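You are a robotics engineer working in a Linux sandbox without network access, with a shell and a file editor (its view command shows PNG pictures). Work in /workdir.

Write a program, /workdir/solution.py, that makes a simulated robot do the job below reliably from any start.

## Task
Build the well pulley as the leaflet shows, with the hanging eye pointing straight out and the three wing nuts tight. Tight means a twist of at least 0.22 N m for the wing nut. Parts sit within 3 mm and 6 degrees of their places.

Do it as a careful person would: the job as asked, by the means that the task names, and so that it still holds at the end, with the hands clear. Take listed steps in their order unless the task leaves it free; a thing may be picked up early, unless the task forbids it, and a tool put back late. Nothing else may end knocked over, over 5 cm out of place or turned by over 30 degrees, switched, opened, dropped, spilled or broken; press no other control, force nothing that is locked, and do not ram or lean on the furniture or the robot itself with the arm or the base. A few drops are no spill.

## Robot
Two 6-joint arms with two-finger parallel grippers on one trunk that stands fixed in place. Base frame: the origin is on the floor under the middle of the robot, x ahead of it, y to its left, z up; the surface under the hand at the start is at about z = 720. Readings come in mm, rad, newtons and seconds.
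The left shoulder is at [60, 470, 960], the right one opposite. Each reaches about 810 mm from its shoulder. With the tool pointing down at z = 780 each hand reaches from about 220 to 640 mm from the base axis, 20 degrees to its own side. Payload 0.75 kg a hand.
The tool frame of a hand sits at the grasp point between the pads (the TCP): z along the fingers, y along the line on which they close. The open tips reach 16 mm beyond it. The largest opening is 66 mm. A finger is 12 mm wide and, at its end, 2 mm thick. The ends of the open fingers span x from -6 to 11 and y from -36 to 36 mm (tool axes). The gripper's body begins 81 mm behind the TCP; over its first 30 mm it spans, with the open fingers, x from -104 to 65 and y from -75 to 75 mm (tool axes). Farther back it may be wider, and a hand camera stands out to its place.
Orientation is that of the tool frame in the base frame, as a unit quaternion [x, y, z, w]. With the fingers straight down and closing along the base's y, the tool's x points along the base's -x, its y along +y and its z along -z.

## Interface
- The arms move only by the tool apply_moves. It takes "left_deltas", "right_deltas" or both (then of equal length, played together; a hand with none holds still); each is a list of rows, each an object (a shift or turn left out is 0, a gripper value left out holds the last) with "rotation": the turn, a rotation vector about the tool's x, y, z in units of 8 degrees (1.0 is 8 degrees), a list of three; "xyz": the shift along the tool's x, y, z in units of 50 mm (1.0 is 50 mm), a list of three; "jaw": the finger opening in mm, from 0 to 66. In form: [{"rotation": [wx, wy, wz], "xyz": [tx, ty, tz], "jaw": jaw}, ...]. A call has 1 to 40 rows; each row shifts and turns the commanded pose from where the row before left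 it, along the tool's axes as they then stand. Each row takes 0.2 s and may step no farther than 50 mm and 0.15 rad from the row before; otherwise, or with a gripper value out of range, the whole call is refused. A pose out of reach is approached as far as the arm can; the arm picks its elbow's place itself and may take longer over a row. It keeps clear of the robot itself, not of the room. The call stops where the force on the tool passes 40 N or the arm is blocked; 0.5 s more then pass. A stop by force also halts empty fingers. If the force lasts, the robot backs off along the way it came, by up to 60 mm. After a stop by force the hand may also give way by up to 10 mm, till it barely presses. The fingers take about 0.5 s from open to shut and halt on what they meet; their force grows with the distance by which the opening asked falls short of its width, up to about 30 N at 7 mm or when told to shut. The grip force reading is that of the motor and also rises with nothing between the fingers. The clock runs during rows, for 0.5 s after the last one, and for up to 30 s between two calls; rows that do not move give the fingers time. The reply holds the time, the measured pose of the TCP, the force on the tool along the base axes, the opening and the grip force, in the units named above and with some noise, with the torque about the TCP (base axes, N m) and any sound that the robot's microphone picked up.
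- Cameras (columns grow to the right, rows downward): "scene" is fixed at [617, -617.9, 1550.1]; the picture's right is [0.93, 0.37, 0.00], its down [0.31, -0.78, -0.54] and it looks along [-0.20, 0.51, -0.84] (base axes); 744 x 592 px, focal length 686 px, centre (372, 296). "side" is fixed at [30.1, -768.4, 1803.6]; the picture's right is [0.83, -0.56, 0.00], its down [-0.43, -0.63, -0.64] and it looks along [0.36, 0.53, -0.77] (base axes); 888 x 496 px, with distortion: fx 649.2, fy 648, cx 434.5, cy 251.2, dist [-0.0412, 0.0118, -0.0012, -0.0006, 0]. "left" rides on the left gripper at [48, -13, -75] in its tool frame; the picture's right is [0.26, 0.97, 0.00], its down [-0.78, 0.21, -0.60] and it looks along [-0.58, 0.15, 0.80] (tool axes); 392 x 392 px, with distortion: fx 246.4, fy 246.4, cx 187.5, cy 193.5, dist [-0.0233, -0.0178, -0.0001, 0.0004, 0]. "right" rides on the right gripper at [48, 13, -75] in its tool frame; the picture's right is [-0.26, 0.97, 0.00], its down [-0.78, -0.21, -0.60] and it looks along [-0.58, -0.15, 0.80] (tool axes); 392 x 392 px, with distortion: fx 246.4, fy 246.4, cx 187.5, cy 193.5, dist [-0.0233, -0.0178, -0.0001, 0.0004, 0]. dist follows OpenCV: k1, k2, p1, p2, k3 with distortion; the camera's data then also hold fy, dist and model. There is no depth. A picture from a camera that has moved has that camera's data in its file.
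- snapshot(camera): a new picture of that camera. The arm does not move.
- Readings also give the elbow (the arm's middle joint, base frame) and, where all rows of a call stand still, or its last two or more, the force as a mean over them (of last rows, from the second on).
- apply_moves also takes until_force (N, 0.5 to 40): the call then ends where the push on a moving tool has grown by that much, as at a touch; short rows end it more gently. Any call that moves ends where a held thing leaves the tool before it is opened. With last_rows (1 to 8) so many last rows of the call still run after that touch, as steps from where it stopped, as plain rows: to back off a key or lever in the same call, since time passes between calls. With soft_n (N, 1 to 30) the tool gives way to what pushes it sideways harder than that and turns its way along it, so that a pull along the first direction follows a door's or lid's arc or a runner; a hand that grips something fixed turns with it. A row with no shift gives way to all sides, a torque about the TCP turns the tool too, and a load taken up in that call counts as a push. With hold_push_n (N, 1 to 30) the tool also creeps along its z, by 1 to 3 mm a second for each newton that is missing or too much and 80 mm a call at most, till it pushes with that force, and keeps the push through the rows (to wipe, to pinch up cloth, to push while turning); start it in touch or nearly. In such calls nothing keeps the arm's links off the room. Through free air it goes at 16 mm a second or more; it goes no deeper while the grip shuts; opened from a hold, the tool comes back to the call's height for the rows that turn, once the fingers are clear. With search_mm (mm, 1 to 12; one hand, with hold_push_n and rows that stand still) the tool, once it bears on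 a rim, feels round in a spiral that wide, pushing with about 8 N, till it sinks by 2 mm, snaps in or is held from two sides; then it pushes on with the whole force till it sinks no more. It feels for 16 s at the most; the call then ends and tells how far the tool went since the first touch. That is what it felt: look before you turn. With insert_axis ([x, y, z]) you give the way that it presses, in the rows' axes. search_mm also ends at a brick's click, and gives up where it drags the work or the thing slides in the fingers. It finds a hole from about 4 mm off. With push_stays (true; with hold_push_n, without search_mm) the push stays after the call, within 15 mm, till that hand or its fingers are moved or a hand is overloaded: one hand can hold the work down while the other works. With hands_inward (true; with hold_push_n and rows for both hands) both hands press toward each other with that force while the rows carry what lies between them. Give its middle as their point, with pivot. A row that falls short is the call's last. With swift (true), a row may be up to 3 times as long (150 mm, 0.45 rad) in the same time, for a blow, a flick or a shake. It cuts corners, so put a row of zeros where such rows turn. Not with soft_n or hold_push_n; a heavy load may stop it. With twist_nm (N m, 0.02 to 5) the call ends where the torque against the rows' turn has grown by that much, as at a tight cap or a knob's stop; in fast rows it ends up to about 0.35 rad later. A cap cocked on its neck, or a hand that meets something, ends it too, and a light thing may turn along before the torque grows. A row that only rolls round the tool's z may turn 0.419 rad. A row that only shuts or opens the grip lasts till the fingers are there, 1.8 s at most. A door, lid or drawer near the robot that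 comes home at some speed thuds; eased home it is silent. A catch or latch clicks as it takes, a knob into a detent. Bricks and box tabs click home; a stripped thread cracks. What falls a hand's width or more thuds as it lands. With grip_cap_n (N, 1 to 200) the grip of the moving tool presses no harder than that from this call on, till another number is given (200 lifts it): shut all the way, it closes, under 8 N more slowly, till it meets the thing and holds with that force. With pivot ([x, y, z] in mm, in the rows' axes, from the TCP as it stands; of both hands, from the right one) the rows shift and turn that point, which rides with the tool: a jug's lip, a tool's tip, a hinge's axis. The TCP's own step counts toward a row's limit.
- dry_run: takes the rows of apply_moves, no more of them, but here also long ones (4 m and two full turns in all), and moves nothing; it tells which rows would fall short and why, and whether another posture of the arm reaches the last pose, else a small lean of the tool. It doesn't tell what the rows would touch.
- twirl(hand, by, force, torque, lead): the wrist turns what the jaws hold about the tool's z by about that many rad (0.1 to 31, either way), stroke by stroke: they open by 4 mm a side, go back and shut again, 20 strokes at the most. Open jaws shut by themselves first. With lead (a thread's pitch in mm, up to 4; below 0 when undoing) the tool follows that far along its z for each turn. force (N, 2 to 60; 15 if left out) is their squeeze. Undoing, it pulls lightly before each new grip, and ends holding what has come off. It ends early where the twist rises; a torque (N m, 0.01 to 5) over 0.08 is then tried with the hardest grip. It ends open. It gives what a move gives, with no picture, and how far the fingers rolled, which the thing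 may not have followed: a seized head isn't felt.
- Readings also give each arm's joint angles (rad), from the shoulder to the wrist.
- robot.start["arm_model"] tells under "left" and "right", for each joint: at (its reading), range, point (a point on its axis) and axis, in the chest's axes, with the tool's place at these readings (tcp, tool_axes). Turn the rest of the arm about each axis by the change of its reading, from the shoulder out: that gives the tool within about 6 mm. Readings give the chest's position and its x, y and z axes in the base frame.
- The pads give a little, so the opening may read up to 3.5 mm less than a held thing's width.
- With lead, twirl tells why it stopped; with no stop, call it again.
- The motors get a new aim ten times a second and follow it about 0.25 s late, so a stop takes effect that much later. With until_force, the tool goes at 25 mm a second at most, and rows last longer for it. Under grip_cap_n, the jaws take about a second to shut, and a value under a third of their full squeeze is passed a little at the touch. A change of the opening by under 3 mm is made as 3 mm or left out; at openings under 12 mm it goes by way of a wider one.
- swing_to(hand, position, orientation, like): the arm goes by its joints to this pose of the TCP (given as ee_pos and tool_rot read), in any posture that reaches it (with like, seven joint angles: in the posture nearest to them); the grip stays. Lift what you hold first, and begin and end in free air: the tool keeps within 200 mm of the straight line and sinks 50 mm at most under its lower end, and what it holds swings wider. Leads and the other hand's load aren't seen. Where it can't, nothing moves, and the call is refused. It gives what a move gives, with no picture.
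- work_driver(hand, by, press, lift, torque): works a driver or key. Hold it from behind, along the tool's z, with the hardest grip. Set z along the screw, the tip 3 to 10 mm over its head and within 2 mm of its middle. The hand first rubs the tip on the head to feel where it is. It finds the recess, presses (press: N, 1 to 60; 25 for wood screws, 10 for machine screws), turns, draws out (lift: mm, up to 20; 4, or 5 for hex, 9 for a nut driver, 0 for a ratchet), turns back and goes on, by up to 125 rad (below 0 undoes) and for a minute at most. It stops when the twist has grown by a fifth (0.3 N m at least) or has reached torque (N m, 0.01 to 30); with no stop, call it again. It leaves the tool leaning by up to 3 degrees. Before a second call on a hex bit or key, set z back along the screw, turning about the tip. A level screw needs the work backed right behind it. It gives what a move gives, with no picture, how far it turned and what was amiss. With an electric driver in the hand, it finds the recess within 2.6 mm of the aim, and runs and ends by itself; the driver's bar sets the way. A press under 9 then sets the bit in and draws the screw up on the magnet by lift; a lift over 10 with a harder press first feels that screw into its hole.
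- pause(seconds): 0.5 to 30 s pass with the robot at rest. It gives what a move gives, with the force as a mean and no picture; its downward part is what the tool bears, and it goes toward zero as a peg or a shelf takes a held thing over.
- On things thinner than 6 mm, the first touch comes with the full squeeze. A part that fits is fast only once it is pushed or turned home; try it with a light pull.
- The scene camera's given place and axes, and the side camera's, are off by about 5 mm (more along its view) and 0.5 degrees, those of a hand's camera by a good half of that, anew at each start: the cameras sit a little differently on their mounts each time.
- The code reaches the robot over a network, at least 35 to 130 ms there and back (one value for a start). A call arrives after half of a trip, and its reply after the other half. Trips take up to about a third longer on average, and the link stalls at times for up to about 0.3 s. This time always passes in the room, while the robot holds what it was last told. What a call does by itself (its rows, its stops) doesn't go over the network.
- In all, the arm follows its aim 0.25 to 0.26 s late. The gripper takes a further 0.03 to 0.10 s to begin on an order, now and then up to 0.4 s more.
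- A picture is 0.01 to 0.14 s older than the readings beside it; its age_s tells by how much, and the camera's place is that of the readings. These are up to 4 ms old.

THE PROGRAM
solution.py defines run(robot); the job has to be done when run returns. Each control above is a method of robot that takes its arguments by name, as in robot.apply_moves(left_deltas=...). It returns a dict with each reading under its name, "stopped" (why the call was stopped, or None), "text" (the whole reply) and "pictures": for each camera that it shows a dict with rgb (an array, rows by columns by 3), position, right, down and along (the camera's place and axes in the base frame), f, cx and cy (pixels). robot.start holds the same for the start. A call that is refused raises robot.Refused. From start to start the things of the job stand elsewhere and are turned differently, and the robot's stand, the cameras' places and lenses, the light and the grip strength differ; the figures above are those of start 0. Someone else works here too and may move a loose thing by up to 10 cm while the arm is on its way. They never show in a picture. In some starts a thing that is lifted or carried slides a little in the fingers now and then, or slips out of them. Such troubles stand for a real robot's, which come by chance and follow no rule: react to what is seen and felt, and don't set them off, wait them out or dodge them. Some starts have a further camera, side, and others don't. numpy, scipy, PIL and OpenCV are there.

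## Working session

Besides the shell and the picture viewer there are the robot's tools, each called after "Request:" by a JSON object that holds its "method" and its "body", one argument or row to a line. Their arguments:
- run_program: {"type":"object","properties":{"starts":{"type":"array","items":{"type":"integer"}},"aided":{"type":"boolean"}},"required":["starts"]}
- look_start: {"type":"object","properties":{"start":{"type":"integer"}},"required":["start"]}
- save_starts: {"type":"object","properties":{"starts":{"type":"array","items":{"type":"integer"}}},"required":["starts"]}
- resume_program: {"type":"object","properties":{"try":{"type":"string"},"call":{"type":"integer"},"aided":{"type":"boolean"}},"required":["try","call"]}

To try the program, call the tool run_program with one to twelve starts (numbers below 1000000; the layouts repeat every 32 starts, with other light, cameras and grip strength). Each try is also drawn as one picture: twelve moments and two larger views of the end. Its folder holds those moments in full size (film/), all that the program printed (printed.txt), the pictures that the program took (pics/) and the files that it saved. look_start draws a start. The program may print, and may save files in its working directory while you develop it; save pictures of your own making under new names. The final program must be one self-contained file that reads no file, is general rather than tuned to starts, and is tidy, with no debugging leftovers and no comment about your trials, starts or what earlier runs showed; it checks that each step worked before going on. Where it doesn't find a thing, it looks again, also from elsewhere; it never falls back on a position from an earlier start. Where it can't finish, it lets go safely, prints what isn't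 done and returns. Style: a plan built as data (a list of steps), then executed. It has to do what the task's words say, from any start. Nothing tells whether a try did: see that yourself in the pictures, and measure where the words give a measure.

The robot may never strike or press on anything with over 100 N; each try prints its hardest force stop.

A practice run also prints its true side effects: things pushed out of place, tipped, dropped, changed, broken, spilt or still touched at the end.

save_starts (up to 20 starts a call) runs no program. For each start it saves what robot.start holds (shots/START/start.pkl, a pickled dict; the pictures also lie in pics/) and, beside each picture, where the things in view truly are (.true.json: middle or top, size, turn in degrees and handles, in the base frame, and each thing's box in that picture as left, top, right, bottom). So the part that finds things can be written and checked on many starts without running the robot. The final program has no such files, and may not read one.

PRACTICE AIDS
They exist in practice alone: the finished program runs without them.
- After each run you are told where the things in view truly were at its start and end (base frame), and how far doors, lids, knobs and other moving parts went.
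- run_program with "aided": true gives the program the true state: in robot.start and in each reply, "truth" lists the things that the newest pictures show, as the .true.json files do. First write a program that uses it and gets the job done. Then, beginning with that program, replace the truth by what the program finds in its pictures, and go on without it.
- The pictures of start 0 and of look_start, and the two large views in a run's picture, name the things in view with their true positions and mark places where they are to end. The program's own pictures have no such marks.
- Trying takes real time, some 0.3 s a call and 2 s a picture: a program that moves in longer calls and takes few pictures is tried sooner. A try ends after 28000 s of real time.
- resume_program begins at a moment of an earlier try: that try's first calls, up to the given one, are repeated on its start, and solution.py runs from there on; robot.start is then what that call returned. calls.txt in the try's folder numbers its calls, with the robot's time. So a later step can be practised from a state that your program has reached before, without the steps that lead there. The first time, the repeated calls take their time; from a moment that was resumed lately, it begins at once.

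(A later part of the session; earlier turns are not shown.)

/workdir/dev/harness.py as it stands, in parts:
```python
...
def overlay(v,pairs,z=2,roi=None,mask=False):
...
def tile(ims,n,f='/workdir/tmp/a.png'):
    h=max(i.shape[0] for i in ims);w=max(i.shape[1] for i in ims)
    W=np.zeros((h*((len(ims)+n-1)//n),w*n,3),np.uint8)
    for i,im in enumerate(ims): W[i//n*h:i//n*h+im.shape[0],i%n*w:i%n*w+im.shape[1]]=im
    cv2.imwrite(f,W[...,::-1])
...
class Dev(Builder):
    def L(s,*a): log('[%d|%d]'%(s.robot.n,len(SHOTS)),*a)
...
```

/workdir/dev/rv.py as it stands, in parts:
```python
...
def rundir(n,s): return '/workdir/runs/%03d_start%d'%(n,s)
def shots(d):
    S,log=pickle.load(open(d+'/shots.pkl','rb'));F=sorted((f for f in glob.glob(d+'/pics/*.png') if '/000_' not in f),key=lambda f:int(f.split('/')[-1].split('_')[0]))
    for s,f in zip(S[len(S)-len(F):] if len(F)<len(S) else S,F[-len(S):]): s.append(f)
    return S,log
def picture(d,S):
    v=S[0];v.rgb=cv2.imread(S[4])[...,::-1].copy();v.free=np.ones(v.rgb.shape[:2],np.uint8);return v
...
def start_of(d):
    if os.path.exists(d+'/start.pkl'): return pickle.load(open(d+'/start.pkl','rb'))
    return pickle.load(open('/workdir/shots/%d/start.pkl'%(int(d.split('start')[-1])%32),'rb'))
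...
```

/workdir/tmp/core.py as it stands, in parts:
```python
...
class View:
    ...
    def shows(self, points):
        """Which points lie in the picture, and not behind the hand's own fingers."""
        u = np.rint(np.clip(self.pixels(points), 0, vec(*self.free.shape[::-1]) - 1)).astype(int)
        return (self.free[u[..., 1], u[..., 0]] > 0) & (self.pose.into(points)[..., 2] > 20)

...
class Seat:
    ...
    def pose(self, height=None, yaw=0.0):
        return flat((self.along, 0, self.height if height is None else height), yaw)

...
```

```bash
cd /workdir; cat src/p3_vision.py
```

```text
# ------------------------------------------------------------------------------------------------------ pictures

BINS = 8


def ramp(value, none, full):
    return np.clip((value - none) / (full - none), 0, 1)


# How well a colour (lightness, warmth, redness) suits a material.
TINTS = {
    "wood": lambda light, warm, red: ramp(warm, 0.35, 0.55) * ramp(2 * red - warm, 0.35, 0.1),
    "rubber": lambda light, warm, red: ramp(light, 1.42, 1.25) * ramp(warm, 0.3, 0.15),
    "red": lambda light, warm, red: ramp(2 * red - warm, 0.1, 0.35),
    "brass": lambda light, warm, red: ramp(warm, 0.8, 1.1) * ramp(warm - 2 * red, 0, 0.3),
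    "black": lambda light, warm, red: ramp(light, 1.35, 1.05) * ramp(warm, 0.6, 0.4),
    "pale": lambda light, warm, red: ramp(light, 1.15, 1.4) * ramp(warm, 0.45, 0.25),
    "grey": lambda light, warm, red: ramp(light, 0.75, 0.95) * ramp(warm, 0.65, 0.4),
}


def camera_pose(picture):
    u, _, v = np.linalg.svd(np.array([picture["right"], picture["down"], picture["along"]], float).T)
    return Pose(vec(*picture["position"]), u @ v)


def sample(image, pixels, how=cv2.INTER_LINEAR):
    """The image's values at a rows x columns x 2 array of pixel positions; zero outside."""
    return cv2.remap(image, pixels.astype(np.float32), None, how)


class View:
    """A picture, with the state of the arms when it was taken."""

    def __init__(self, name, picture, joints, jaws):
        self.name, self.joints, self.jaws = name, joints, jaws
        self.pose = camera_pose(picture)
        self.f = vec(picture["f"], picture.get("fy", picture["f"]))
        self.middle = vec(picture["cx"], picture["cy"]) - 0.5
        self.dist = vec(*picture.get("dist", np.zeros(5)))
        self.rgb = np.asarray(picture["rgb"])[..., :3]
        smooth = cv2.GaussianBlur(self.rgb.astype(np.float32), (0, 0), 0.8)
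        logs = np.log(smooth + 14)
        # Lightness, warmth and redness; the last two hardly change in a shadow.
        self.colour = np.dstack([np.sqrt(smooth.mean(2) + 12) / 8, 1.2 * (logs[..., 0] - logs[..., 2]),
                                 1.2 * (logs[..., 0] - logs[..., 1])])
        self.free = np.zeros(self.rgb.shape[:2], np.uint8)
        self.free[2:-2, 2:-2] = 1
        self._ridges = None

    def pixels(self, points):
        local = self.pose.into(points)
        xy = local[..., :2] / np.maximum(local[..., 2:], 1e-2)
        r2 = np.minimum((xy * xy).sum(-1, keepdims=True), 1.6)
        k1, k2, p1, p2, k3 = self.dist
        slant = 2 * (xy @ vec(p2, p1))[..., None]
        return self.f * (xy * (1 + r2 * (k1 + r2 * (k2 + r2 * k3)) + slant) + r2 * vec(p2, p1)) + self.middle

    def gradients(self, points):
        """How column and row change with the place of each point: n x 2 x 3."""
        local = self.pose.into(points)
        g = np.zeros((len(points), 2, 3))
        g[:, 0, 0] = g[:, 1, 1] = 1
        g[:, :, 2] = -local[:, :2] / local[:, 2:]
        return (g * self.f[:, None] / local[:, 2, None, None]) @ self.pose.R.T

    def shows(self, points):
        """Which points lie in the picture, and not behind the hand's own fingers."""
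        u = np.rint(np.clip(self.pixels(points), 0, vec(*self.free.shape[::-1]) - 1)).astype(int)
        return (self.free[u[..., 1], u[..., 0]] > 0) & (self.pose.into(points)[..., 2] > 20)

    def ridges(self):
        """How strong an edge of each direction is at each pixel, from 0 to 1."""
        if self._ridges is None:
            gx, gy = (cv2.Sobel(self.colour, -1, *order, scale=1 / 8) for order in ((1, 0), (0, 1)))
            xx, xy, yy = (gx * gx).sum(2), (gx * gy).sum(2), (gy * gy).sum(2)
            total = xx + yy + 1e-9
            strength = np.clip((np.sqrt(total) - 0.012) / 0.05, 0, 1)
            self._ridges = np.array([
                strength * ((xx * c * c + 2 * xy * c * s + yy * s * s) / total) ** 3
                for c, s, _ in map(level, np.arange(BINS) * np.pi / BINS)], np.float32)
        return self._ridges

    def edge_support(self, pixels, normals):
        """The strength of an edge with each normal at pixel positions (... x n x 2)."""
        height, width = self.free.shape
        bins = np.rint(np.arctan2(normals[:, 1], normals[:, 0]) * BINS / np.pi).astype(int) % BINS
        column = np.clip(pixels[..., 0] + 0.5, 0, width - 1).astype(int)
        row = np.clip(pixels[..., 1] + 0.5, 0, height - 1).astype(int)
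        return self.ridges()[bins, row, column]

    def tint(self, material):
        return TINTS[material](*np.moveaxis(self.colour, 2, 0))

    def wood_edges(self, pixels, normals, reach):
        """How far along each outward normal the wood ends for good, and how clearly."""
        steps = np.arange(-reach - 8, reach + 8) + 0.5
        grid = pixels[:, None] + steps[:, None] * normals[:, None]
        wood, free = sample(self.tint("wood"), grid), sample(self.free, grid, 0) > 0
        means = np.lib.stride_tricks.sliding_window_view((wood - 0.5) * free, 8, 1).mean(2)
        beyond = np.cumsum((wood * free)[:, ::-1], 1)[:, ::-1]
        drops = means[:, :-8] - means[:, 8:] - 0.2 * np.c_[beyond[:, 16:], 0 * beyond[:, 0]]
        return drops.argmax(1) - reach, ramp(drops.max(1), 0.5, 0.75), np.zeros(len(pixels))

    def nearest_edges(self, pixels, normals, reach):
        """How far along each normal the nearest clear edge lies, how clear it is, and its step in lightness."""
        steps = np.arange(-reach - 1, reach + 1.01, 0.5)
        grid = pixels[:, None] + steps[:, None] * normals[:, None]
        sideways = (normals[:, ::-1] * (-1, 1))[:, None]
        profile = sum(sample(self.colour, grid + k * sideways) for k in (-1, 0, 1)) / 3
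        slopes = profile[:, 2:] - profile[:, :-2]
        size, steps = norm(slopes, axis=2), steps[1:-1]
        inner = size[:, 1:-1]
        peaks = (inner > size[:, 2:]) & (inner >= size[:, :-2]) & (sample(self.free, grid[:, 2:-2], 0) > 0)
        scores = peaks * np.sqrt(np.minimum(inner, 0.15)) * np.exp(-0.5 * (steps[1:-1] / (0.8 * reach)) ** 2)
        i, j = np.arange(len(pixels)), scores.argmax(1) + 1
        before, at, after = size[i, j - 1], size[i, j], size[i, j + 1]
        offsets = steps[j] + np.clip(0.25 * (before - after) / np.minimum(before - 2 * at + after, -1e-9), -0.5, 0.5)
        return offsets, np.clip((at - 0.015) / 0.05, 0, 1) * (scores.max(1) > 0), slopes[i, j, 0]


@dataclass
class Edges:
    """The outline of one thing in one picture."""
    points: np.ndarray
    pixels: np.ndarray
    normals: np.ndarray
    gradients: np.ndarray
    outer: np.ndarray
    weights: np.ndarray


def edges_in(view, shape, pose, hiders=()):
    """The edges of a shape that a view should show; hiders are (shape, pose) pairs that may be in the way."""
    points, tangents, outward, lengths = shape.outline(pose.into(view.pose.p))
    points = pose.out(points)
    keep = view.shows(points)
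    for other, where in hiders:
        if keep.any():
            keep[keep] = ~other.hides(where.into(points[keep]), where.into(view.pose.p), 0.6)
    points = points[keep]
    gradients = view.gradients(points)
    along = np.einsum("nij,nj->ni", gradients, tangents[keep] @ pose.R.T)
    normals = unit(along)[:, ::-1] * (-1, 1)
    side = np.einsum("ni,nij,nj->n", normals, gradients, outward[keep] @ pose.R.T)
    normals[side < 0] *= -1
    return Edges(points, view.pixels(points), normals, gradients, side != 0, norm(along, axis=1) * lengths[keep])


def edge_share(scenes, shape, pose):
    """How much of a shape's outline lies on edges in some (view, hiders) pairs."""
    outlines = [(view, edges_in(view, shape, pose, hiders)) for view, hiders in scenes]
    found = sum(view.edge_support(edges.pixels, edges.normals) @ edges.weights for view, edges in outlines)
    return found / (40 + sum(edges.weights.sum() for _, edges in outlines))


# --------------------------------------------------------------------------------------------------- the tracker

class Thing:
    """Something in the room. Its pose is kept in the axes of its holder: a hand, another thing or none."""

    def __init__(self, kind, slot):
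        self.kind, self.shape, self.slot = kind, SHAPES[kind], slot
        self.pose = None
        self.holder = None
        self.origin = None     # the pose from which it was last taken
        self.lost_at = None    # where it was last known to be, while it is missing
        self.tries = 0
        self.support = 0.0     # the share of its outline that the last pictures bore out
        self.shown = 0.0       # the length of that outline in pixels
        self.least_support = 0.2 if kind == "nut" else 0.3     # a bright nut has faint edges


@dataclass
class Misfit:
    """How far the edges of a thing lie off in a picture; columns @ states is how that changes with the filter's state."""
    thing: Thing
    edges: Edges
    offsets: np.ndarray
    clarity: np.ndarray
    weights: np.ndarray
    columns: np.ndarray
    states: np.ndarray


def twist_about_origin(centre):
    """Turns a shift and a turn about a centre into the same motion about the origin."""
    return np.block([[np.eye(3), skew(centre)], [np.zeros((3, 3)), np.eye(3)]])


class Tracker:
    """An iterated Kalman filter over the errors of the arms and the poses of the things."""

    CORRELATION = 25.0     # edge pixels that count as one measurement
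    EDGE_NOISE = 0.4
    SWELL = 0.8            # by how many pixels a thing may look too large or too small, as its background has it

    def __init__(self, arms, kinds):
        self.arms = arms
        width = len(Arm.SPREAD)
        self.arm_slots = {name: slice(i * width, (i + 1) * width) for i, name in enumerate(arms)}
        # Blur makes light areas look larger, by an amount of each camera's own.
        self.glow_slots = {name: 2 * width + i for i, name in enumerate(arms)}
        self.glow = dict.fromkeys(arms, 0.0)
        first = 2 * width + 2
        self.things = [Thing(kind, slice(first + 6 * i, first + 6 * i + 6)) for i, kind in enumerate(kinds)]
        self.cov = np.diag(np.r_[Arm.SPREAD, Arm.SPREAD, 0.4, 0.4, np.ones(6 * len(kinds))] ** 2)
        # Over the table, an arm's errors add up to only some millimetres at the fingertips.
        for name, arm in arms.items():
            tool, twists = self._tool_twists(name, arm.inverse(Pose(vec(450, 0.75 * arm.shoulder[1], TABLE + 60), DOWN)))
            for row, noise in zip(twist_about_origin(-tool.p)[:3] @ twists, (2.5, 3.5, 3.5)):
                self._take_in(row, 0.0, noise)

    def _take_in(self, row, surprise, noise):
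        """One measurement: how it changes with the state, by how much it differs from what was expected, and its noise."""
        gain = self.cov @ row / (row @ self.cov @ row + noise ** 2)
        self.cov = self.cov - np.outer(gain, row @ self.cov)
        self._apply(gain * surprise)

    def touch(self, thing, ground, joints, height):
        """Takes in that a thing's foot has come to bear at a height in the axes of another thing."""
        (pose, twists), (frame, others) = (self._thing_twists(each, joints) for each in (thing, ground))
        row = frame.axis @ twist_about_origin(-pose.p)[:3] @ (twists - others)
        self._take_in(row, np.clip(height - frame.into(pose.p)[2], -3, 3), 0.6)

    def known(self):
        return [thing for thing in self.things if thing.pose is not None and getattr(thing.holder, "pose", 0) is not None]

    def pose_of(self, thing, joints):
        holder = thing.holder
        if holder is None:
            return thing.pose
        return (holder.true(joints[holder.name]) if isinstance(holder, Arm) else self.pose_of(holder, joints)) @ thing.pose

    def put(self, thing, pose, spread, holder=None, seen_by=None):
        """Starts a thing's estimate afresh; spread holds the doubts in its three shifts and three turns.

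        A loose thing also shares the errors of the view that it was seen by.
        """
        thing.pose, thing.holder = pose, holder
        shared = np.zeros((6, len(self.cov)))
        if seen_by is not None:
            shared = twist_about_origin(-pose.out(thing.shape.centre)) @ self.aim(seen_by) * (vec(*spread) > 0.002)[:, None]
        self.cov[thing.slot, :] = shared @ self.cov
        self.cov[:, thing.slot] = self.cov[thing.slot, :].T
        self.cov[thing.slot, thing.slot] = shared @ self.cov @ shared.T + np.diag(vec(*spread) ** 2)

    def state(self):
        return ([arm.errors.copy() for arm in self.arms.values()], dict(self.glow), self.cov.copy(),
                [(thing.pose, thing.support, thing.shown) for thing in self.things])

    def restore(self, state):
        errors, glow, cov, fits = state
        self.glow, self.cov = dict(glow), cov.copy()
        for arm, saved in zip(self.arms.values(), errors):
            arm.errors = saved.copy()
        for thing, fit in zip(self.things, fits):
            thing.pose, thing.support, thing.shown = fit

    def doubt(self, thing, spread, riders=()):
        """Allows for a thing to have moved by about so much, and some others along with it."""
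        moves = np.zeros((len(self.cov), 6))
        for each in (thing, *riders):
            moves[each.slot] = twist_about_origin(thing.pose.out(thing.shape.centre) - each.pose.out(each.shape.centre))
        self.cov += moves * vec(*spread) ** 2 @ moves.T

    def arm_moved(self, name, travel):
        """What was learnt about the arm's error at one place fades with the way that it has gone (mm)."""
        keep = np.exp(-travel / 80)
        first = self.arm_slots[name].start
        rest = slice(first + Arm.REST.start, first + Arm.REST.stop)
        self.arms[name].errors[Arm.REST] *= keep
        self.cov[rest, :] *= keep
        self.cov[:, rest] *= keep
        self.cov[rest, rest] += np.diag(Arm.SPREAD[Arm.REST] ** 2) * (1 - keep * keep)

    def _tool_twists(self, name, q):
        tool, columns = self.arms[name].true(q, twists=True)
        twists = np.zeros((6, len(self.cov)))
        first = self.arm_slots[name].start
        twists[:, first:first + columns.shape[1]] = twist_about_origin(tool.p) @ columns
        return tool, twists

    def aim(self, view):
        """Puts a hand's view where its camera truly is; returns how that changes with the filter's state."""
        tool, twists = self._tool_twists(view.name, view.joints[view.name])
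        view.pose = tool @ self.arms[view.name].true_mount()
        last = self.arm_slots[view.name].stop
        twists[:, last - 6:last] = twist_about_origin(view.pose.p) @ np.kron(np.eye(2), tool.R)
        return twists

    def _thing_twists(self, thing, joints):
        holder = thing.holder
        if holder is None:
            frame, twists = flat(Z * 0), np.zeros((6, len(self.cov)))
        elif isinstance(holder, Arm):
            frame, twists = self._tool_twists(holder.name, joints[holder.name])
        else:
            frame, twists = self._thing_twists(holder, joints)
        pose = frame @ thing.pose
        twists[:, thing.slot] = twist_about_origin(pose.out(thing.shape.centre)) @ np.kron(np.eye(2), frame.R)
        return pose, twists

    def _apply(self, change):
        for name, arm in self.arms.items():
            arm.errors += change[self.arm_slots[name]]
            self.glow[name] += change[self.glow_slots[name]]
        for thing in self.known():
            twist = change[thing.slot]
            thing.pose = thing.pose.turned(rot(twist[3:]), thing.pose.out(thing.shape.centre)).shifted(twist[:3])

    def fingers(self, name, view):
        tool = self.arms[name].true(view.joints[name])
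        return [(shape, tool.shifted(tool.R[:, 1] * side * view.jaws[name] / 2)) for side, shape in FINGERS.items()]

    def mask_fingers(self, view):
        self.aim(view)
        covered = np.zeros_like(view.free)
        for shape, pose in self.fingers(view.name, view):
            for solid in shape.solids:
                points = np.linspace(solid[:, None], solid[None], 9).reshape(-1, 3)
                points = pose.out(points)
                points = points[view.pose.into(points)[:, 2] > 4]
                if len(points):
                    outline = cv2.convexHull(np.clip(view.pixels(points), -3000, 3000).astype(np.int32))
                    cv2.fillConvexPoly(covered, outline, 1)
        dark = cv2.morphologyEx((view.colour[..., 0] < 1.05).astype(np.uint8), cv2.MORPH_OPEN, np.ones((3, 3)))
        covered |= cv2.dilate(covered, np.ones((11, 11))) & dark
        view.free &= 1 - cv2.dilate(covered, np.ones((5, 5)))

    def hiders(self, view, but=None):
        pairs = [(thing.shape, self.pose_of(thing, view.joints)) for thing in self.known() if thing is not but]
        return pairs + [pair for name in self.arms if name != view.name for pair in self.fingers(name, view)]

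    def _outlines(self, views, things):
        """For each view and thing: the edges, and how they move with the filter's state."""
        found = []
        for view in views:
            camera = self.aim(view)
            hiders = self.hiders(view)
            own = {id(thing): i for i, thing in enumerate(self.known())}
            for thing in things:
                pose, twists = self._thing_twists(thing, view.joints)
                centre = view.pose.into(pose.out(thing.shape.centre))
                if norm(centre) - thing.shape.radius > 380 or centre[2] + thing.shape.radius < 0.6 * norm(centre):
                    continue
                others = [pair for i, pair in enumerate(hiders) if i != own[id(thing)]]
                edges = edges_in(view, thing.shape, pose, others)
                if edges.weights.sum() > 25:
                    found.append((view, thing, edges, twists - camera))
        return found

    @staticmethod
    def _pixel_twists(edges):
        """How each edge point moves in the picture with a motion about the origin: n x 2 x 6."""
        return np.concatenate([edges.gradients, cross(edges.points[:, None], edges.gradients)], axis=2)

    def _search(self, outlines):
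        """The change of state that lays the outlines best on edges, along the three most doubtful directions."""
        values, vectors = np.linalg.eigh(self.cov)
        root = vectors * np.sqrt(np.maximum(values, 0))
        picked = [np.arange(len(edges.points))[::1 + len(edges.points) // 90] for _, _, edges, _ in outlines]
        moves = [self._pixel_twists(edges)[i] @ (twists @ root) for (_, _, edges, twists), i in zip(outlines, picked)]
        across = np.vstack([np.einsum("ni,nik->nk", edges.normals[i], move)
                            for (_, _, edges, _), i, move in zip(outlines, picked, moves)])
        squares, directions = np.linalg.eigh(across.T @ across / len(across))
        sizes, directions = np.sqrt(np.abs(squares[::-1])), directions.T[::-1]
        if sizes[0] < 0.9:
            return np.zeros(len(root)), sizes[0]
        counts = np.clip(np.ceil(sizes[:3] * 2.8 / 1.2), 0, (16, 14, 6)).astype(int)
        grid = np.stack(np.meshgrid(*[np.linspace(-2.8, 2.8, 2 * n + 1) * (n > 0) for n in counts]), -1).reshape(-1, 3)
        grid = grid[norm(grid, axis=1) < 3.3]
        scores = np.zeros(len(grid))
        for (view, _, edges, _), i, move in zip(outlines, picked, moves):
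            pixels = edges.pixels[i] + np.einsum("nik,gk->gni", move @ directions[:3].T, grid)
            scores += view.edge_support(pixels, edges.normals[i]).mean(1) * np.sqrt(edges.weights.sum())
        best = grid[np.argmax(scores * np.exp(-0.01 * (grid ** 2).sum(1)))]
        return root @ (best @ directions[:3]), sizes[0]

    def _measure(self, outlines, reach):
        """The misfits of outlines against the edges within so many pixels of them."""
        rows = []
        for view, thing, edges, twists in outlines:
            if reach > 8:
                offsets, clarity, lighter = view.wood_edges(edges.pixels, edges.normals, reach)
                clarity *= edges.outer
            else:
                offsets, clarity, lighter = view.nearest_edges(edges.pixels, edges.normals, reach)
            weights = edges.weights / self.CORRELATION / self.EDGE_NOISE ** 2
            pairs = cKDTree(edges.pixels).query_pairs(3.5, output_type="ndarray")
            apart = np.abs(((edges.pixels[pairs[:, 0]] - edges.pixels[pairs[:, 1]]) * edges.normals[pairs[:, 0]]).sum(1))
            weights[np.unique(pairs[apart > 1.2])] *= 0.25
            glow = -np.clip(lighter / 0.12, -1, 1)
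            columns = np.c_[np.einsum("ni,nik->nk", edges.normals, self._pixel_twists(edges)), glow]
            states = np.vstack([twists, np.eye(1, len(self.cov), self.glow_slots[view.name])])
            rows.append(Misfit(thing, edges, offsets - glow * self.glow[view.name], clarity, weights, columns, states))
        return rows

    def update(self, views, things=None, rough=False):
        """Fits things (all known ones, unless named) to pictures. One that the pictures don't bear out is left.

        A rough fit, of the boards alone, may begin far off and goes by their colour at first.
        """
        things = [thing for thing in (self.known() if things is None else things) if thing.kind != "leaflet"]
        for thing in things:
            thing.support = thing.shown = 0.0
        while things:
            saved = self.state()
            self.cov = self._fit(views, things, rough)
            doubted = [thing for thing in things if thing.shown > 0 and thing.support < thing.least_support]
            if not doubted:
                break
            verdicts = [(thing.support, thing.shown) for thing in doubted]
            self.restore(saved)
            for thing, verdict in zip(doubted, verdicts):
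                thing.support, thing.shown = verdict
            things = [thing for thing in things if thing not in doubted]
        for view in views:
            self.aim(view)

    def _fit(self, views, things, rough):
        outlines = self._outlines(views, things)
        if not outlines:
            return self.cov
        total, doubt = (np.zeros(len(self.cov)), 5) if rough else self._search(outlines)
        self._apply(total)
        for reach in [45, 30, 20, 12] * rough + [8, 6] * bool(doubt > 6) + [5, 4] * bool(doubt > 2) + [3, 2, 2]:
            rows = self._measure(self._outlines(views, things), reach)
            change, misses = np.zeros(len(total)), [row.offsets for row in rows]
            for _ in range(4):
                information, pull, swells = np.zeros_like(self.cov), np.zeros(len(total)), []
                for row, miss in zip(rows, misses):
                    trust = row.weights * row.clarity / (1 + (miss / (0.4 * reach)) ** 2) ** 2 * (2 / reach) ** 2
                    outer = trust * row.edges.outer
                    swells.append(outer / (outer.sum() + self.SWELL ** -2))
                    weighted = row.columns.T * trust - np.outer(outer @ row.columns, swells[-1])
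                    information += row.states.T @ (weighted @ row.columns) @ row.states
                    pull += row.states.T @ (weighted @ row.offsets)
                cov = np.linalg.solve(np.eye(len(total)) + self.cov @ information, self.cov)
                change = cov @ (pull + information @ total) - total
                misses = [row.offsets - row.columns @ (row.states @ change) for row in rows]
                misses = [miss - row.edges.outer * (swell @ miss) for row, miss, swell in zip(rows, misses, swells)]
            self._apply(change)
            total = total + change
        for thing in things:
            fits = [(row.edges.weights, row.clarity * (np.abs(miss) < 1.2)) for row, miss in zip(rows, misses) if row.thing is thing]
            thing.shown = sum(lengths.sum() for lengths, _ in fits)
            thing.support = sum(lengths @ good for lengths, good in fits) / max(thing.shown, 1)
        return (cov + cov.T) / 2
```

```bash
cd /workdir; cat dev/harness.py dev/rv.py dev/sub.py dev/mk.sh dev/build.py; cat exp/full.py; ls runs | tail -20
```

```text
# development harness: imported by the throw-away solution.py
import pickle,os,time,sys,io
import core
from core import *
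np.set_printoptions(precision=1,suppress=True,linewidth=200)
KIND={'rubber work mat':('mat',2),'small parts board':('parts board',12),'wheel board':('wheel board',9),'studded strap':('studded strap',28),'drilled strap':('drilled strap',2),'nylon washer':('washer',2),'brass bush':('bush',13),'spacer sleeve':('sleeve',18),'pulley wheel':('wheel',13),'hanging eye':('eye',0),'wing nut':('nut',10),'leaflet':('leaflet',0)}
class Spy:
    """counts calls and logs replies"""
    def __init__(s,robot,n=0):
        s.r=robot;s.start=robot.start;s.Refused=robot.Refused;s.n=n;s.log=[]
    def __getattr__(s,k):
        f=getattr(s.r,k)
        def g(**kw):
            r=f(**kw);s.n+=1
            s.log.append((s.n,k,kw,{a:b for a,b in r.items() if a not in('pictures','text')}))
            if any(w in r['text'] for w in('heard','sound','microphone')) and LOG: log('   SOUND',s.n,r['text'][-120:].replace('\n',' '))
            if 'truth' in r: s.truth=r['truth']
            return r
        return g
class P(pickle.Pickler):
    def persistent_id(s,o):
        for k,v in SHAPES.items():
            if o is v: return k
        if isinstance(o,Spy): return '@robot'
class U(pickle.Unpickler):
    robot=None
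    def persistent_load(s,k): return s.robot if k=='@robot' else SHAPES[k]
def save(rig,name,*extra):
    with open(f'cp_{name}.pkl','wb') as f: P(f).dump((rig.robot.n,rig,extra))
    print('checkpoint',name,'call',rig.robot.n)
def load(path,robot=None):
    u=U(open(path,'rb'));u.robot=Spy(robot) if robot else None
    n,rig,extra=u.load()
    if robot: rig.robot.n=n
    return (rig,*extra)
def truth_things(robot):
    seen={}
    return [t for t in robot.start['truth'] if t['name'] in KIND]
def from_truth(robot,cls=None):
    robot=Spy(robot);T=truth_things(robot)
    rig=(cls or Rig)(robot,[KIND[t['name']][0] for t in T])
    for th,t in zip(rig.tracker.things,T):
        if t['tilt']>1: continue
        p=vec(*t['centre']);p[2]=t['foot_top_z'][0] if t['tilt']==0 else p[2]-KIND[t['name']][1]
        if th.kind=='leaflet': p=p-rot(Z*t['yaw']*DEG)@Y*96.5
        rig.tracker.put(th,flat(p,t['yaw']*DEG),(1,1,.1,.001,.001,.01) if t['tilt']==0 else (1,1,1,.02,.02,.02))
    return rig
def kind(rig,k): return [t for t in rig.tracker.things if t.kind==k]
def overlay(v,pairs,z=2,roi=None,mask=False):
    im=cv2.resize(v.rgb,None,fx=z,fy=z,interpolation=cv2.INTER_CUBIC)
    if mask: im[cv2.resize(v.free,im.shape[1::-1],interpolation=0)==0,2]=120
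    for i,(sh,p) in enumerate(pairs):
        e=edges_in(v,sh,p,[x for j,x in enumerate(pairs) if j!=i])
        for x,y in np.rint((e.pixels+.5)*z-.5).astype(int):
            if x>=0 and y>=0: im[y:y+1,x:x+2]=(0,255,0)
    if roi is not None:
        c,h=roi;u=np.clip(np.rint(v.pixels(np.array(c,float))*z).astype(int),h,np.array(im.shape[1::-1])-h);im=im[u[1]-h:u[1]+h,u[0]-h:u[0]+h]
    return im
def tile(ims,n,f='/workdir/tmp/a.png'):
    h=max(i.shape[0] for i in ims);w=max(i.shape[1] for i in ims)
    W=np.zeros((h*((len(ims)+n-1)//n),w*n,3),np.uint8)
    for i,im in enumerate(ims): W[i//n*h:i//n*h+im.shape[0],i%n*w:i%n*w+im.shape[1]]=im
    cv2.imwrite(f,W[...,::-1])
SHOTS=[]
def shot(rig,hand,things=None,fit=True):
    v=rig.look(hand,things) if fit else rig.view(hand)
    pairs=[(t.kind,rig.where(t)) for t in rig.tracker.known()]
    v._ridges=None;del v.colour
    SHOTS.append((v,pairs,hand.tool))
    return v
def dump(rig):
    pickle.dump((SHOTS,rig.robot.log),open('shots.pkl','wb'))
def tr(rig,name): return [(t['centre'],t['yaw'],t['tilt']) for t in rig.robot.truth if name in t['name']]
def joint_move(rig,hand,goal,**kw):
    q=hand.solve(goal);assert hand.reaches(q),q
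    n=np.abs((q-hand.q)*vec(550,550,400,200,200,150)).max()/28
    rig.follow(hand,[hand.q+(q-hand.q)*s for s in eased(n)],**kw)

import copy,builtins,traceback
LOG=None
def log(*a):
    LOG.write(' '.join(str(x) for x in a).replace('np.float64','')+'\n');LOG.flush()
def near_truth(rig,thing):
    T=[t for t in getattr(rig.robot,'truth',None) or [] if KIND.get(t['name'],[0])[0]==thing.kind]
    if not T or thing.pose is None: return ''
    c=rig.where(thing).out(thing.shape.centre);t=min(T,key=lambda t:norm(vec(*t['centre'])-c))
    return 'TRUE%s y%.0f t%s'%(np.array(t['centre']).astype(int),t['yaw'],t['tilt'])
def desc(rig,t):
    if t.pose is None: return t.kind+' None'
    p=rig.where(t);return '%s %s y%.0f t%.0f s%.2f %s'%(t.kind,p.out(t.shape.centre).round().astype(int),p.yaw/DEG,p.tilt/DEG,t.support,near_truth(rig,t))
def rel(rig,t,seat):
    p=rig.base.pose.inv()@rig.where(t);return '%s y%.0f t%.1f s%.2f'%(p.p-X*seat.along,p.yaw/DEG,p.tilt/DEG,t.support)
class Dev(Builder):
    def L(s,*a): log('[%d|%d]'%(s.robot.n,len(SHOTS)),*a)
    def view(s,hand):
        v=Builder.view(s,hand);w=copy.copy(v);w._ridges=w.colour=w.rgb=w.free=None
        SHOTS.append([w,[(t.kind,s.where(t)) for t in s.tracker.known()],hand.tool,s.robot.n]);s.last_view=v;return v
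    def reshot(s,hand):
        SHOTS[-1][0].pose=s.last_view.pose;SHOTS[-1][1:3]=[(t.kind,s.where(t)) for t in s.tracker.known()],hand.tool
    def look(s,hand,things=None):
        v=Builder.look(s,hand,things);s.reshot(hand);return v
    def refit(s,views,thing,*a):
        r=Builder.refit(s,views,thing,*a)
        if views and views[-1] is s.last_view: s.tracker.aim(s.last_view);s.reshot(s.hands[s.last_view.name])
        if r<.45 and thing.holder is None: s.L('  refit',thing.kind,'s%.2f'%r)
        return r
    def check_hold(s,hand,thing):
        p=thing.pose
        try: return Builder.check_hold(s,hand,thing)
        finally:
            if thing.holder is hand:
                c=thing.shape.centre;d=norm(p.out(c)-thing.pose.out(c));a=between(p.axis,thing.pose.axis)/DEG
                if d>1.5 or a>4 or thing.support<.55: s.L('  hold moved %.1f mm %.0f deg s%.2f w%.1f'%(d,a,thing.support,hand.width))
    def survey(s):
        Builder.survey(s)
        for t in s.tracker.things[4:]: s.L('  ',desc(s,t))
    def inspect(s,thing):
        r=Builder.inspect(s,thing);s.L(' inspect',desc(s,thing));return r
    def look_over(s,*a):
        s.L(' look_over');return Builder.look_over(s,*a)
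    def raster(s,n):
        s.L(' raster',n);return Builder.raster(s,n)
    def plan(s,thing,goals,limit=12.):
        t0=time.process_time();p=Builder.plan(s,thing,goals,limit)
        s.L(' plan',len(goals.costs),'%.1fs'%(time.process_time()-t0),p and '%s cost %.2f w%d tilt %.0f rise %.1f'%(p.hand.name,p.cost,p.grip.width,between((thing.pose@p.like@p.grip.tool).axis,-Z)/DEG,p.rise));return p
    def take(s,thing,plan,*a):
        Builder.take(s,thing,plan,*a);s.L(' took w%.1f'%plan.hand.width,desc(s,thing))
    def let_go(s,hand,thing):
        s.L(' let go',desc(s,thing),'F%.0f handtilt %.0f'%(hand.force[2],between(hand.tool.axis,-Z)/DEG));Builder.let_go(s,hand,thing)
    def put_on(s,hand,thing,seat):
        s.putting=thing,seat
        try: Builder.put_on(s,hand,thing,seat)
        finally: s.putting=None
    putting=None
    def lower(s,hand,*a):
        r=Builder.lower(s,hand,*a)
        if s.putting: s.L('  lowered left %.1f F%.0f'%(r,hand.force[2]),rel(s,*s.putting))
        elif r>1.5: s.L('  lowered left %.1f F%.0f'%(r,hand.force[2]))
        return r
    def measure(s,seat,hand=None):
        r=Builder.measure(s,seat,hand);t=s.seated[seat];s.L(' measure',bool(hand),rel(s,t,seat),near_truth(s,t));s.reshot(hand or s.right);return r
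    def press_home(s,seat): s.L(' PRESS');Builder.press_home(s,seat)
    def roll(s,hand,to,jaw,*a,**k):
        r=Builder.roll(s,hand,to,jaw,*a,**k)
        if jaw==SPANNER or not r: s.rolled='q5 %.2f T%.2f w%.1f %s'%(hand.q[5],-hand.torque@hand.tool.axis,hand.width,s.reply['stopped'] or '')
        if not r: s.L('  roll',jaw,s.rolled)
        return r
    rolled=''
    def watch_nut(s,hand,seat,*a):
        try: Builder.watch_nut(s,hand,seat,*a)
        finally: t=s.seated[seat];s.L('  nut',rel(s,t,seat),near_truth(s,t),s.rolled[:22],'base y%.0f'%(s.base.pose.yaw/DEG));s.rolled=''
    def wrench(s,hand,seat):
        n=len(s.robot.log)
        try: return Builder.wrench(s,hand,seat)
        finally:
            h=hand.name;R=[r for _,k,_,r in s.robot.log[n:] if k=='apply_moves' and r[h+'_finger_force']>5]
            s.L('  wrench tilt %.0f'%(between(hand.tool.axis,-Z)/DEG),' '.join('%.0f/%.2f/%.0f/%.0f'%(r[h+'_joint angles'][-1]/DEG,-vec(*r[h+'_wrist_torque'])@hand.read(r).axis,r[h+'_ft_force'][2],r[h+'_grip_width']) for r in R))
    def rearrange(s,thing,seat,lying):
        s.L(' rearrange',lying);return Builder.rearrange(s,thing,seat,lying)
    def shake(s,hand):
        Builder.shake(s,hand);s.L(' shake w%.1f'%hand.width,[t['foot_top_z'] for t in getattr(s.robot,'truth',[]) if t['name']=='drilled strap'])
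    def bed_strap(s):
        try: Builder.bed_strap(s)
        finally: t=s.seated[TOP_STRAP];s.L(' bedded',t.pose.out(np.outer((-PITCH,PITCH),X))[:,2],near_truth(s,t),[t['foot_top_z'] for t in getattr(s.robot,'truth',[]) if t['name']=='drilled strap'])
    def drag_clear(s,thing):
        s.L(' DRAG');Builder.drag_clear(s,thing)
    def recover(s):
        s.L(' recover');Builder.recover(s)
def dev_run(robot,plan=None,cls=None,rig=None):
    """the program's own run, with a logging builder"""
    global LOG
    LOG=open('log.txt','w');spy=rig.robot if rig else Spy(robot);made=[];troubles=[]
    def make(r):
        made.append(rig or (cls or Dev)(r));return made[0]
    def say(t):
        made[0].L(('TROUBLE'+t if t[0]==' ' else t),'t%.0f cpu%.0f'%(made[0].reply.get('time',0),time.process_time()))
        if sys.exc_info()[0] not in (None,Trouble): log(traceback.format_exc());troubles.append(traceback.format_exc()[-300:])
        if t[0]==' ': troubles.append('%d:%s'%(spy.n,t.strip()[:70]))
        if t[:3]=='Not': troubles.append(t[:60])
    core.Builder,core.print=make,say
    if plan: core.PLAN=plan
    try: core.run(spy)
    except Exception:
        log(traceback.format_exc());troubles.append(traceback.format_exc()[-500:])
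    finally:
        dump(made[0]);print('calls',spy.n,'cpu %.0f'%time.process_time(),troubles[:12],{s.along:round(float(t),2) for s,t in made[0].twists.items()})
def truth_now(rig,*names):
    return [(t['name'].split()[-1],t['centre'],t['yaw'],t['tilt']) for t in rig.robot.truth if any(n in t['name'] for n in names)]
import sys;sys.path[:0]=['/workdir/tmp','/workdir/dev']
from harness import *
import glob
def rundir(n,s): return '/workdir/runs/%03d_start%d'%(n,s)
def shots(d):
    S,log=pickle.load(open(d+'/shots.pkl','rb'));F=sorted((f for f in glob.glob(d+'/pics/*.png') if '/000_' not in f),key=lambda f:int(f.split('/')[-1].split('_')[0]))
    for s,f in zip(S[len(S)-len(F):] if len(F)<len(S) else S,F[-len(S):]): s.append(f)
    return S,log
def picture(d,S):
    v=S[0];v.rgb=cv2.imread(S[4])[...,::-1].copy();v.free=np.ones(v.rgb.shape[:2],np.uint8);return v
def crop(d,S,z=2,half=None,kind=None,pairs=True,pt=vec(2,0,20)):
    v=picture(d,S);c=S[2].out(pt)
    if kind: c=min((p.out(SHAPES[k].centre) for k,p in S[1] if k==kind),key=lambda p:norm(v.pixels(p)-190)+1000*(v.pose.into(p)[2]<0))
    return overlay(v,[(SHAPES[k],p) for k,p in S[1]] if pairs else [],z,(c,half) if half else None)
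def show(items,z=2,n=4,half=None,**k):
    "items: (run, start, [shot numbers as in the log]) ..."
    ims=[]
    for r,s,idx in items:
        d=rundir(r,s);S=shots(d)[0]
        ims+=[crop(d,S[i-1],z,half,**k) for i in idx]
    tile(ims,n)
def calls(r,s,a,b,h='right'):
    for n,k,kw,x in shots(rundir(r,s))[1]:
        if a<=n<=b and k=='apply_moves':
            m=[key for key in kw if 'deltas' in key][0];h=m.split('_')[0]
            print(n,h[0],len(kw[m]),x[h+'_ee_pos'],'F',x[h+'_ft_force'],'w',x[h+'_grip_width'],np.round(x[h+'_joint angles'],2)[[0,1,3,4,5,6]].tolist(),(x['stopped'] or '')[:50])
def aims(r,s,a,b,h='right'):
    "commanded joints against measured ones, call by call"
    st=pickle.load(open(glob.glob(f'/workdir/shots/{s%32}/start.pkl')[0],'rb'));arm=Arm(st,h);cmd=None
    for n,k,kw,x in shots(rundir(r,s))[1]:
        if cmd is None: cmd=arm.read(st)
        if k!='apply_moves' or h+'_deltas' not in kw: continue
        path=[]
        for row in kw[h+'_deltas']:
            cmd=cmd@Pose(vec(*row.get('xyz',(0,0,0)))*50,rot(vec(*row.get('rotation',(0,0,0)))*8*DEG));path.append(arm.inverse(cmd))
        q=arm.inverse(arm.read(x))
        if a<=n<=b:
            i=int(x['stopped'].split('row ')[1].split()[0])-1 if x['stopped'] and 'row ' in x['stopped'] else -1
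            print(n,len(path),'q',(q/DEG).round(1),'aim-q',((path[i]-q)/DEG).round(1),'F',x[h+'_ft_force'],'w',x[h+'_grip_width'],(x['stopped'] or '')[11:70])
        if x['stopped']: cmd=arm.read(x)
import json
class Fake:
    Refused=RuntimeError
    def __init__(s,start): s.start=start
def start_of(d):
    if os.path.exists(d+'/start.pkl'): return pickle.load(open(d+'/start.pkl','rb'))
    return pickle.load(open('/workdir/shots/%d/start.pkl'%(int(d.split('start')[-1])%32),'rb'))
def refeed(rig,s):
    "a view rebuilt from a logged shot"
    w=s[0];pic=dict(rgb=cv2.imread(s[4])[...,::-1].copy(),position=w.pose.p,right=w.pose.R[:,0],down=w.pose.R[:,1],along=w.pose.R[:,2],f=w.f[0],fy=w.f[1],cx=w.middle[0]+.5,cy=w.middle[1]+.5,dist=w.dist)
    for n,h in rig.hands.items(): rig._note_joints(h,w.joints[n])
    v=View(w.name,pic,w.joints,w.jaws);rig.tracker.mask_fingers(v);return v
def truths(L,upto=1e9):
    T={}
    for n,k,kw,x in L:
        if n<=upto:
            for t in x.get('truth',[]): T[t['name']]=t
    return T
def rig_at(r,st,shot,cls=None):
    "a builder whose things lie as at a logged shot"
    d=rundir(r,st);S,L=shots(d);rig=(cls or Builder)(Fake(start_of(d)));used=[]
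    for k,p in S[shot-1][1]:
        t=next(t for t in rig.tracker.things if t.kind==k and t not in used);used.append(t);t.pose=p
    return rig
def rig_full(r,st,shot,cls=None,seats=()):
    "a builder as at a logged shot: arm errors fitted to the logged camera poses, parts on seats held by the base"
    d=rundir(r,st);S,L=shots(d);rig=rig_at(r,st,shot,cls);T=rig.tracker
    for t in T.things:
        if t.pose is not None: T.put(t,t.pose,(.5,.5,.2,.003,.003,.005))
    for name in rig.hands:
        mine=[s[0] for s in S[:shot] if s[0].name==name][-14:]
        for it in range(3):
            cov=T.cov.copy()
            for w in mine:
                v=copy.copy(w);tw=T.aim(v);rows=twist_about_origin(-v.pose.p)@tw
                for i in range(6):
                    T.aim(v);miss=np.r_[w.pose.p-v.pose.p,rotvec(w.pose.R@v.pose.R.T)]
                    T._take_in(rows[i],miss[i],(1.5,.4*DEG)[i>2])
            if it<2: T.cov=cov
    for seat in seats:
        t=min((t for t in rig.all(seat.kind) if t.holder is None and t.pose is not None),key=lambda t:norm(t.pose.p-rig.stud(seat,seat.height)))
        T.put(t,rig.base.pose.inv()@t.pose,SEATED/2,rig.base);rig.seated[seat]=t
    return rig,S,L
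STACK=[LOW_WASHER,BUSH,WHEEL,HIGH_WASHER,SLEEVE,EYE,TOP_STRAP]
import glob
def sub(f,a,b,n=1):
    f=glob.glob(f'/workdir/src/{f}*')[0] if '/' not in f else f
    s=open(f).read();assert s.count(a)>=1,(f,a);assert n==0 or s.count(a)==1,('many',f,a);open(f,'w').write(s.replace(a,b))
def cut(f,a,b,new):
    "replace from the start of a up to the start of b"
    f=glob.glob(f'/workdir/src/{f}*')[0] if '/' not in f else f
    s=open(f).read();i=s.index(a);j=s.index(b,i+1) if b else len(s);open(f,'w').write(s[:i]+new+s[j:])
#!/bin/bash
# mk.sh experiment.py : builds a throw-away solution.py that imports the core from a build folder
cd /workdir
B=tmp/b$(date +%s); mkdir -p $B
cat src/p*.py > $B/core.py; cp dev/harness.py $B/
cp $B/core.py tmp/core.py
( echo "import sys; sys.path.insert(0,'/workdir/$B')"; echo "from harness import *"; cat $1 ) > solution.py
python3 -c "import ast;ast.parse(open('solution.py').read())" && python3 solution.py
import glob,sys
def source(upto='p9'):
    return ''.join(open(f).read() for f in sorted(glob.glob('/workdir/src/p*.py')) if f.split('/')[-1][:2]<=upto)
if __name__=='__main__':
    s=source(sys.argv[1] if len(sys.argv)>1 else 'p9')
    for f in sys.argv[2:]: s+='\n\n'+open(f).read()
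    open('/workdir/solution.py','w').write(s)
def run(robot): dev_run(robot)
024_start101
024_start103
024_start105
024_start106
024_start121
024_start124
024_start96
024_start97
025_start106
025_start121
025_start124
025_start96
026_start101
026_start103
026_start106
026_start121
026_start140
026_start142
026_start151
026_start96
```

```bash
cd /workdir; head -c 5000 runs/026_start101/log.txt; ls runs/026_start101 | head
```

```text
[0|0]  raster 0
[26|12]  look_over
[37|17]  raster 1
[74|34]  inspect nut None
[87|39]  inspect nut None
[98|44]  inspect nut None
[109|49]  inspect nut None
[121|54]  inspect nut None
[121|54]  raster 2
[159|71]  inspect nut None
[159|71] TROUBLE  the nut is nowhere to be seen t525 cpu144
[159|71]  recover
[165|73]  raster 0
[190|85]  look_over
[201|90]  raster 1
[240|107]  inspect nut None
[240|107]  inspect nut None
[251|112]  inspect nut None
[263|117]  inspect nut None
[275|122]  inspect nut None
[275|122]  raster 2
[310|139]  inspect nut None
[321|144]  inspect nut None
[326|146]  inspect nut None
[340|151]  inspect nut None
[340|151] TROUBLE  the nut is nowhere to be seen t1177 cpu267
[340|151]  recover
[347|153]  raster 0
[373|165]  look_over
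[384|170]  raster 1
[421|187]  inspect nut None
[432|192]  inspect nut None
[443|197]  inspect nut None
[455|202]  inspect nut None
[455|202]  raster 2
[490|219]  inspect nut None
[504|224]  inspect nut None
[504|224] TROUBLE  the nut is nowhere to be seen t1721 cpu376
[504|224]  recover
[511|226]  raster 0
[537|238]  look_over
[548|243]  raster 1
[574|255]  inspect nut None
[586|260]  inspect nut None
[596|265]  inspect nut None
[607|270]  inspect nut None
[618|275]  inspect nut None
[630|280]  inspect nut None
[630|280]  raster 2
[673|297]  inspect nut None
[686|302]  inspect nut None
[686|302] TROUBLE  the nut is nowhere to be seen t2328 cpu493
[686|302]  recover
[693|304]  raster 0
[719|316]  look_over
[730|321]  raster 1
[756|333]  inspect nut None
[768|338]  inspect nut None
[778|343]  inspect nut None
[778|343]  raster 2
[803|355]  inspect nut None
[816|360]  inspect nut None
[816|360] TROUBLE  the nut is nowhere to be seen t2738 cpu593
[816|360]  recover
[823|362]  raster 0
[849|374]  look_over
[860|379]  raster 1
[898|396]  inspect nut None
[898|396]  inspect nut None
[909|401]  inspect nut None
[919|406]  inspect nut None
[919|406]  raster 2
[955|423]  inspect nut None
[965|428]  inspect nut None
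[965|428]  inspect nut None
[976|433]  inspect nut None
[976|433] TROUBLE  the nut is nowhere to be seen t3256 cpu698
[976|433]  recover
[982|435]  raster 0
[1009|447]  look_over
[1020|452]  raster 1
[1059|469]  inspect nut None
[1071|474]  inspect nut None
[1083|479]  inspect nut None
[1083|479]  raster 2
[1108|491]  inspect nut None
[1121|496]  inspect nut None
[1121|496] TROUBLE  the nut is nowhere to be seen t3722 cpu801
[1121|496]  recover
[1125|496] Not done: find the kit; lay the studded strap on the mat; put a washer on the middle stud; put the bush on the middle stud; put the wheel on the bush; put the second washer on the middle stud; put the sleeve on one end stud; put the eye on the other end stud; put the drilled strap on the studs; bring the drilled strap right down; point the eye straight out; tighten a wing nut over the eye; tighten a wing nut over the wheel; tighten a wing nut over the sleeve; check the pulley. t3737 cpu801
calls.txt
film
film.png
log.txt
pics
printed.txt
shots.pkl
solution.py
```

```bash
cd /workdir/dev; cat > q33.py <<'E'
from rv import *
d=rundir(26,101);S,L=shots(d)
P=vec(399,-197,735)
ims=[]
for i,s in enumerate(S[:80]):
    v=picture(d,s)
    if v.shows(P[None])[0] and len(ims)<20:
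        im=overlay(v,[],4,(P,130));cv2.putText(im,'%d %.0f'%(i+1,norm(v.pose.p-P)),(3,14),0,.5,(255,255,0));ims.append(im)
tile(ims,5)
T=L[0][3].get('truth')
st=start_of(d)
for t in st.get('truth',[]):
    if 'nut' in t['name'] or 'board' in t['name']: print(t)
for n,k,kw,x in L[:60]:
    for t in x.get('truth',[]):
        if 'nut' in t['name'] and abs(t['centre'][0]-399)<20 and abs(t['centre'][1]+197)<20: r=t
print(r)
E
python3 q33.py
```

```text
{'name': 'wing nut', 'centre': [399.0, -197.0, 730.0], 'size': [40.0, 16.0, 20.0], 'yaw': -172.0, 'tilt': 163, 'foot_top_z': [718.0, 742.0]}
```

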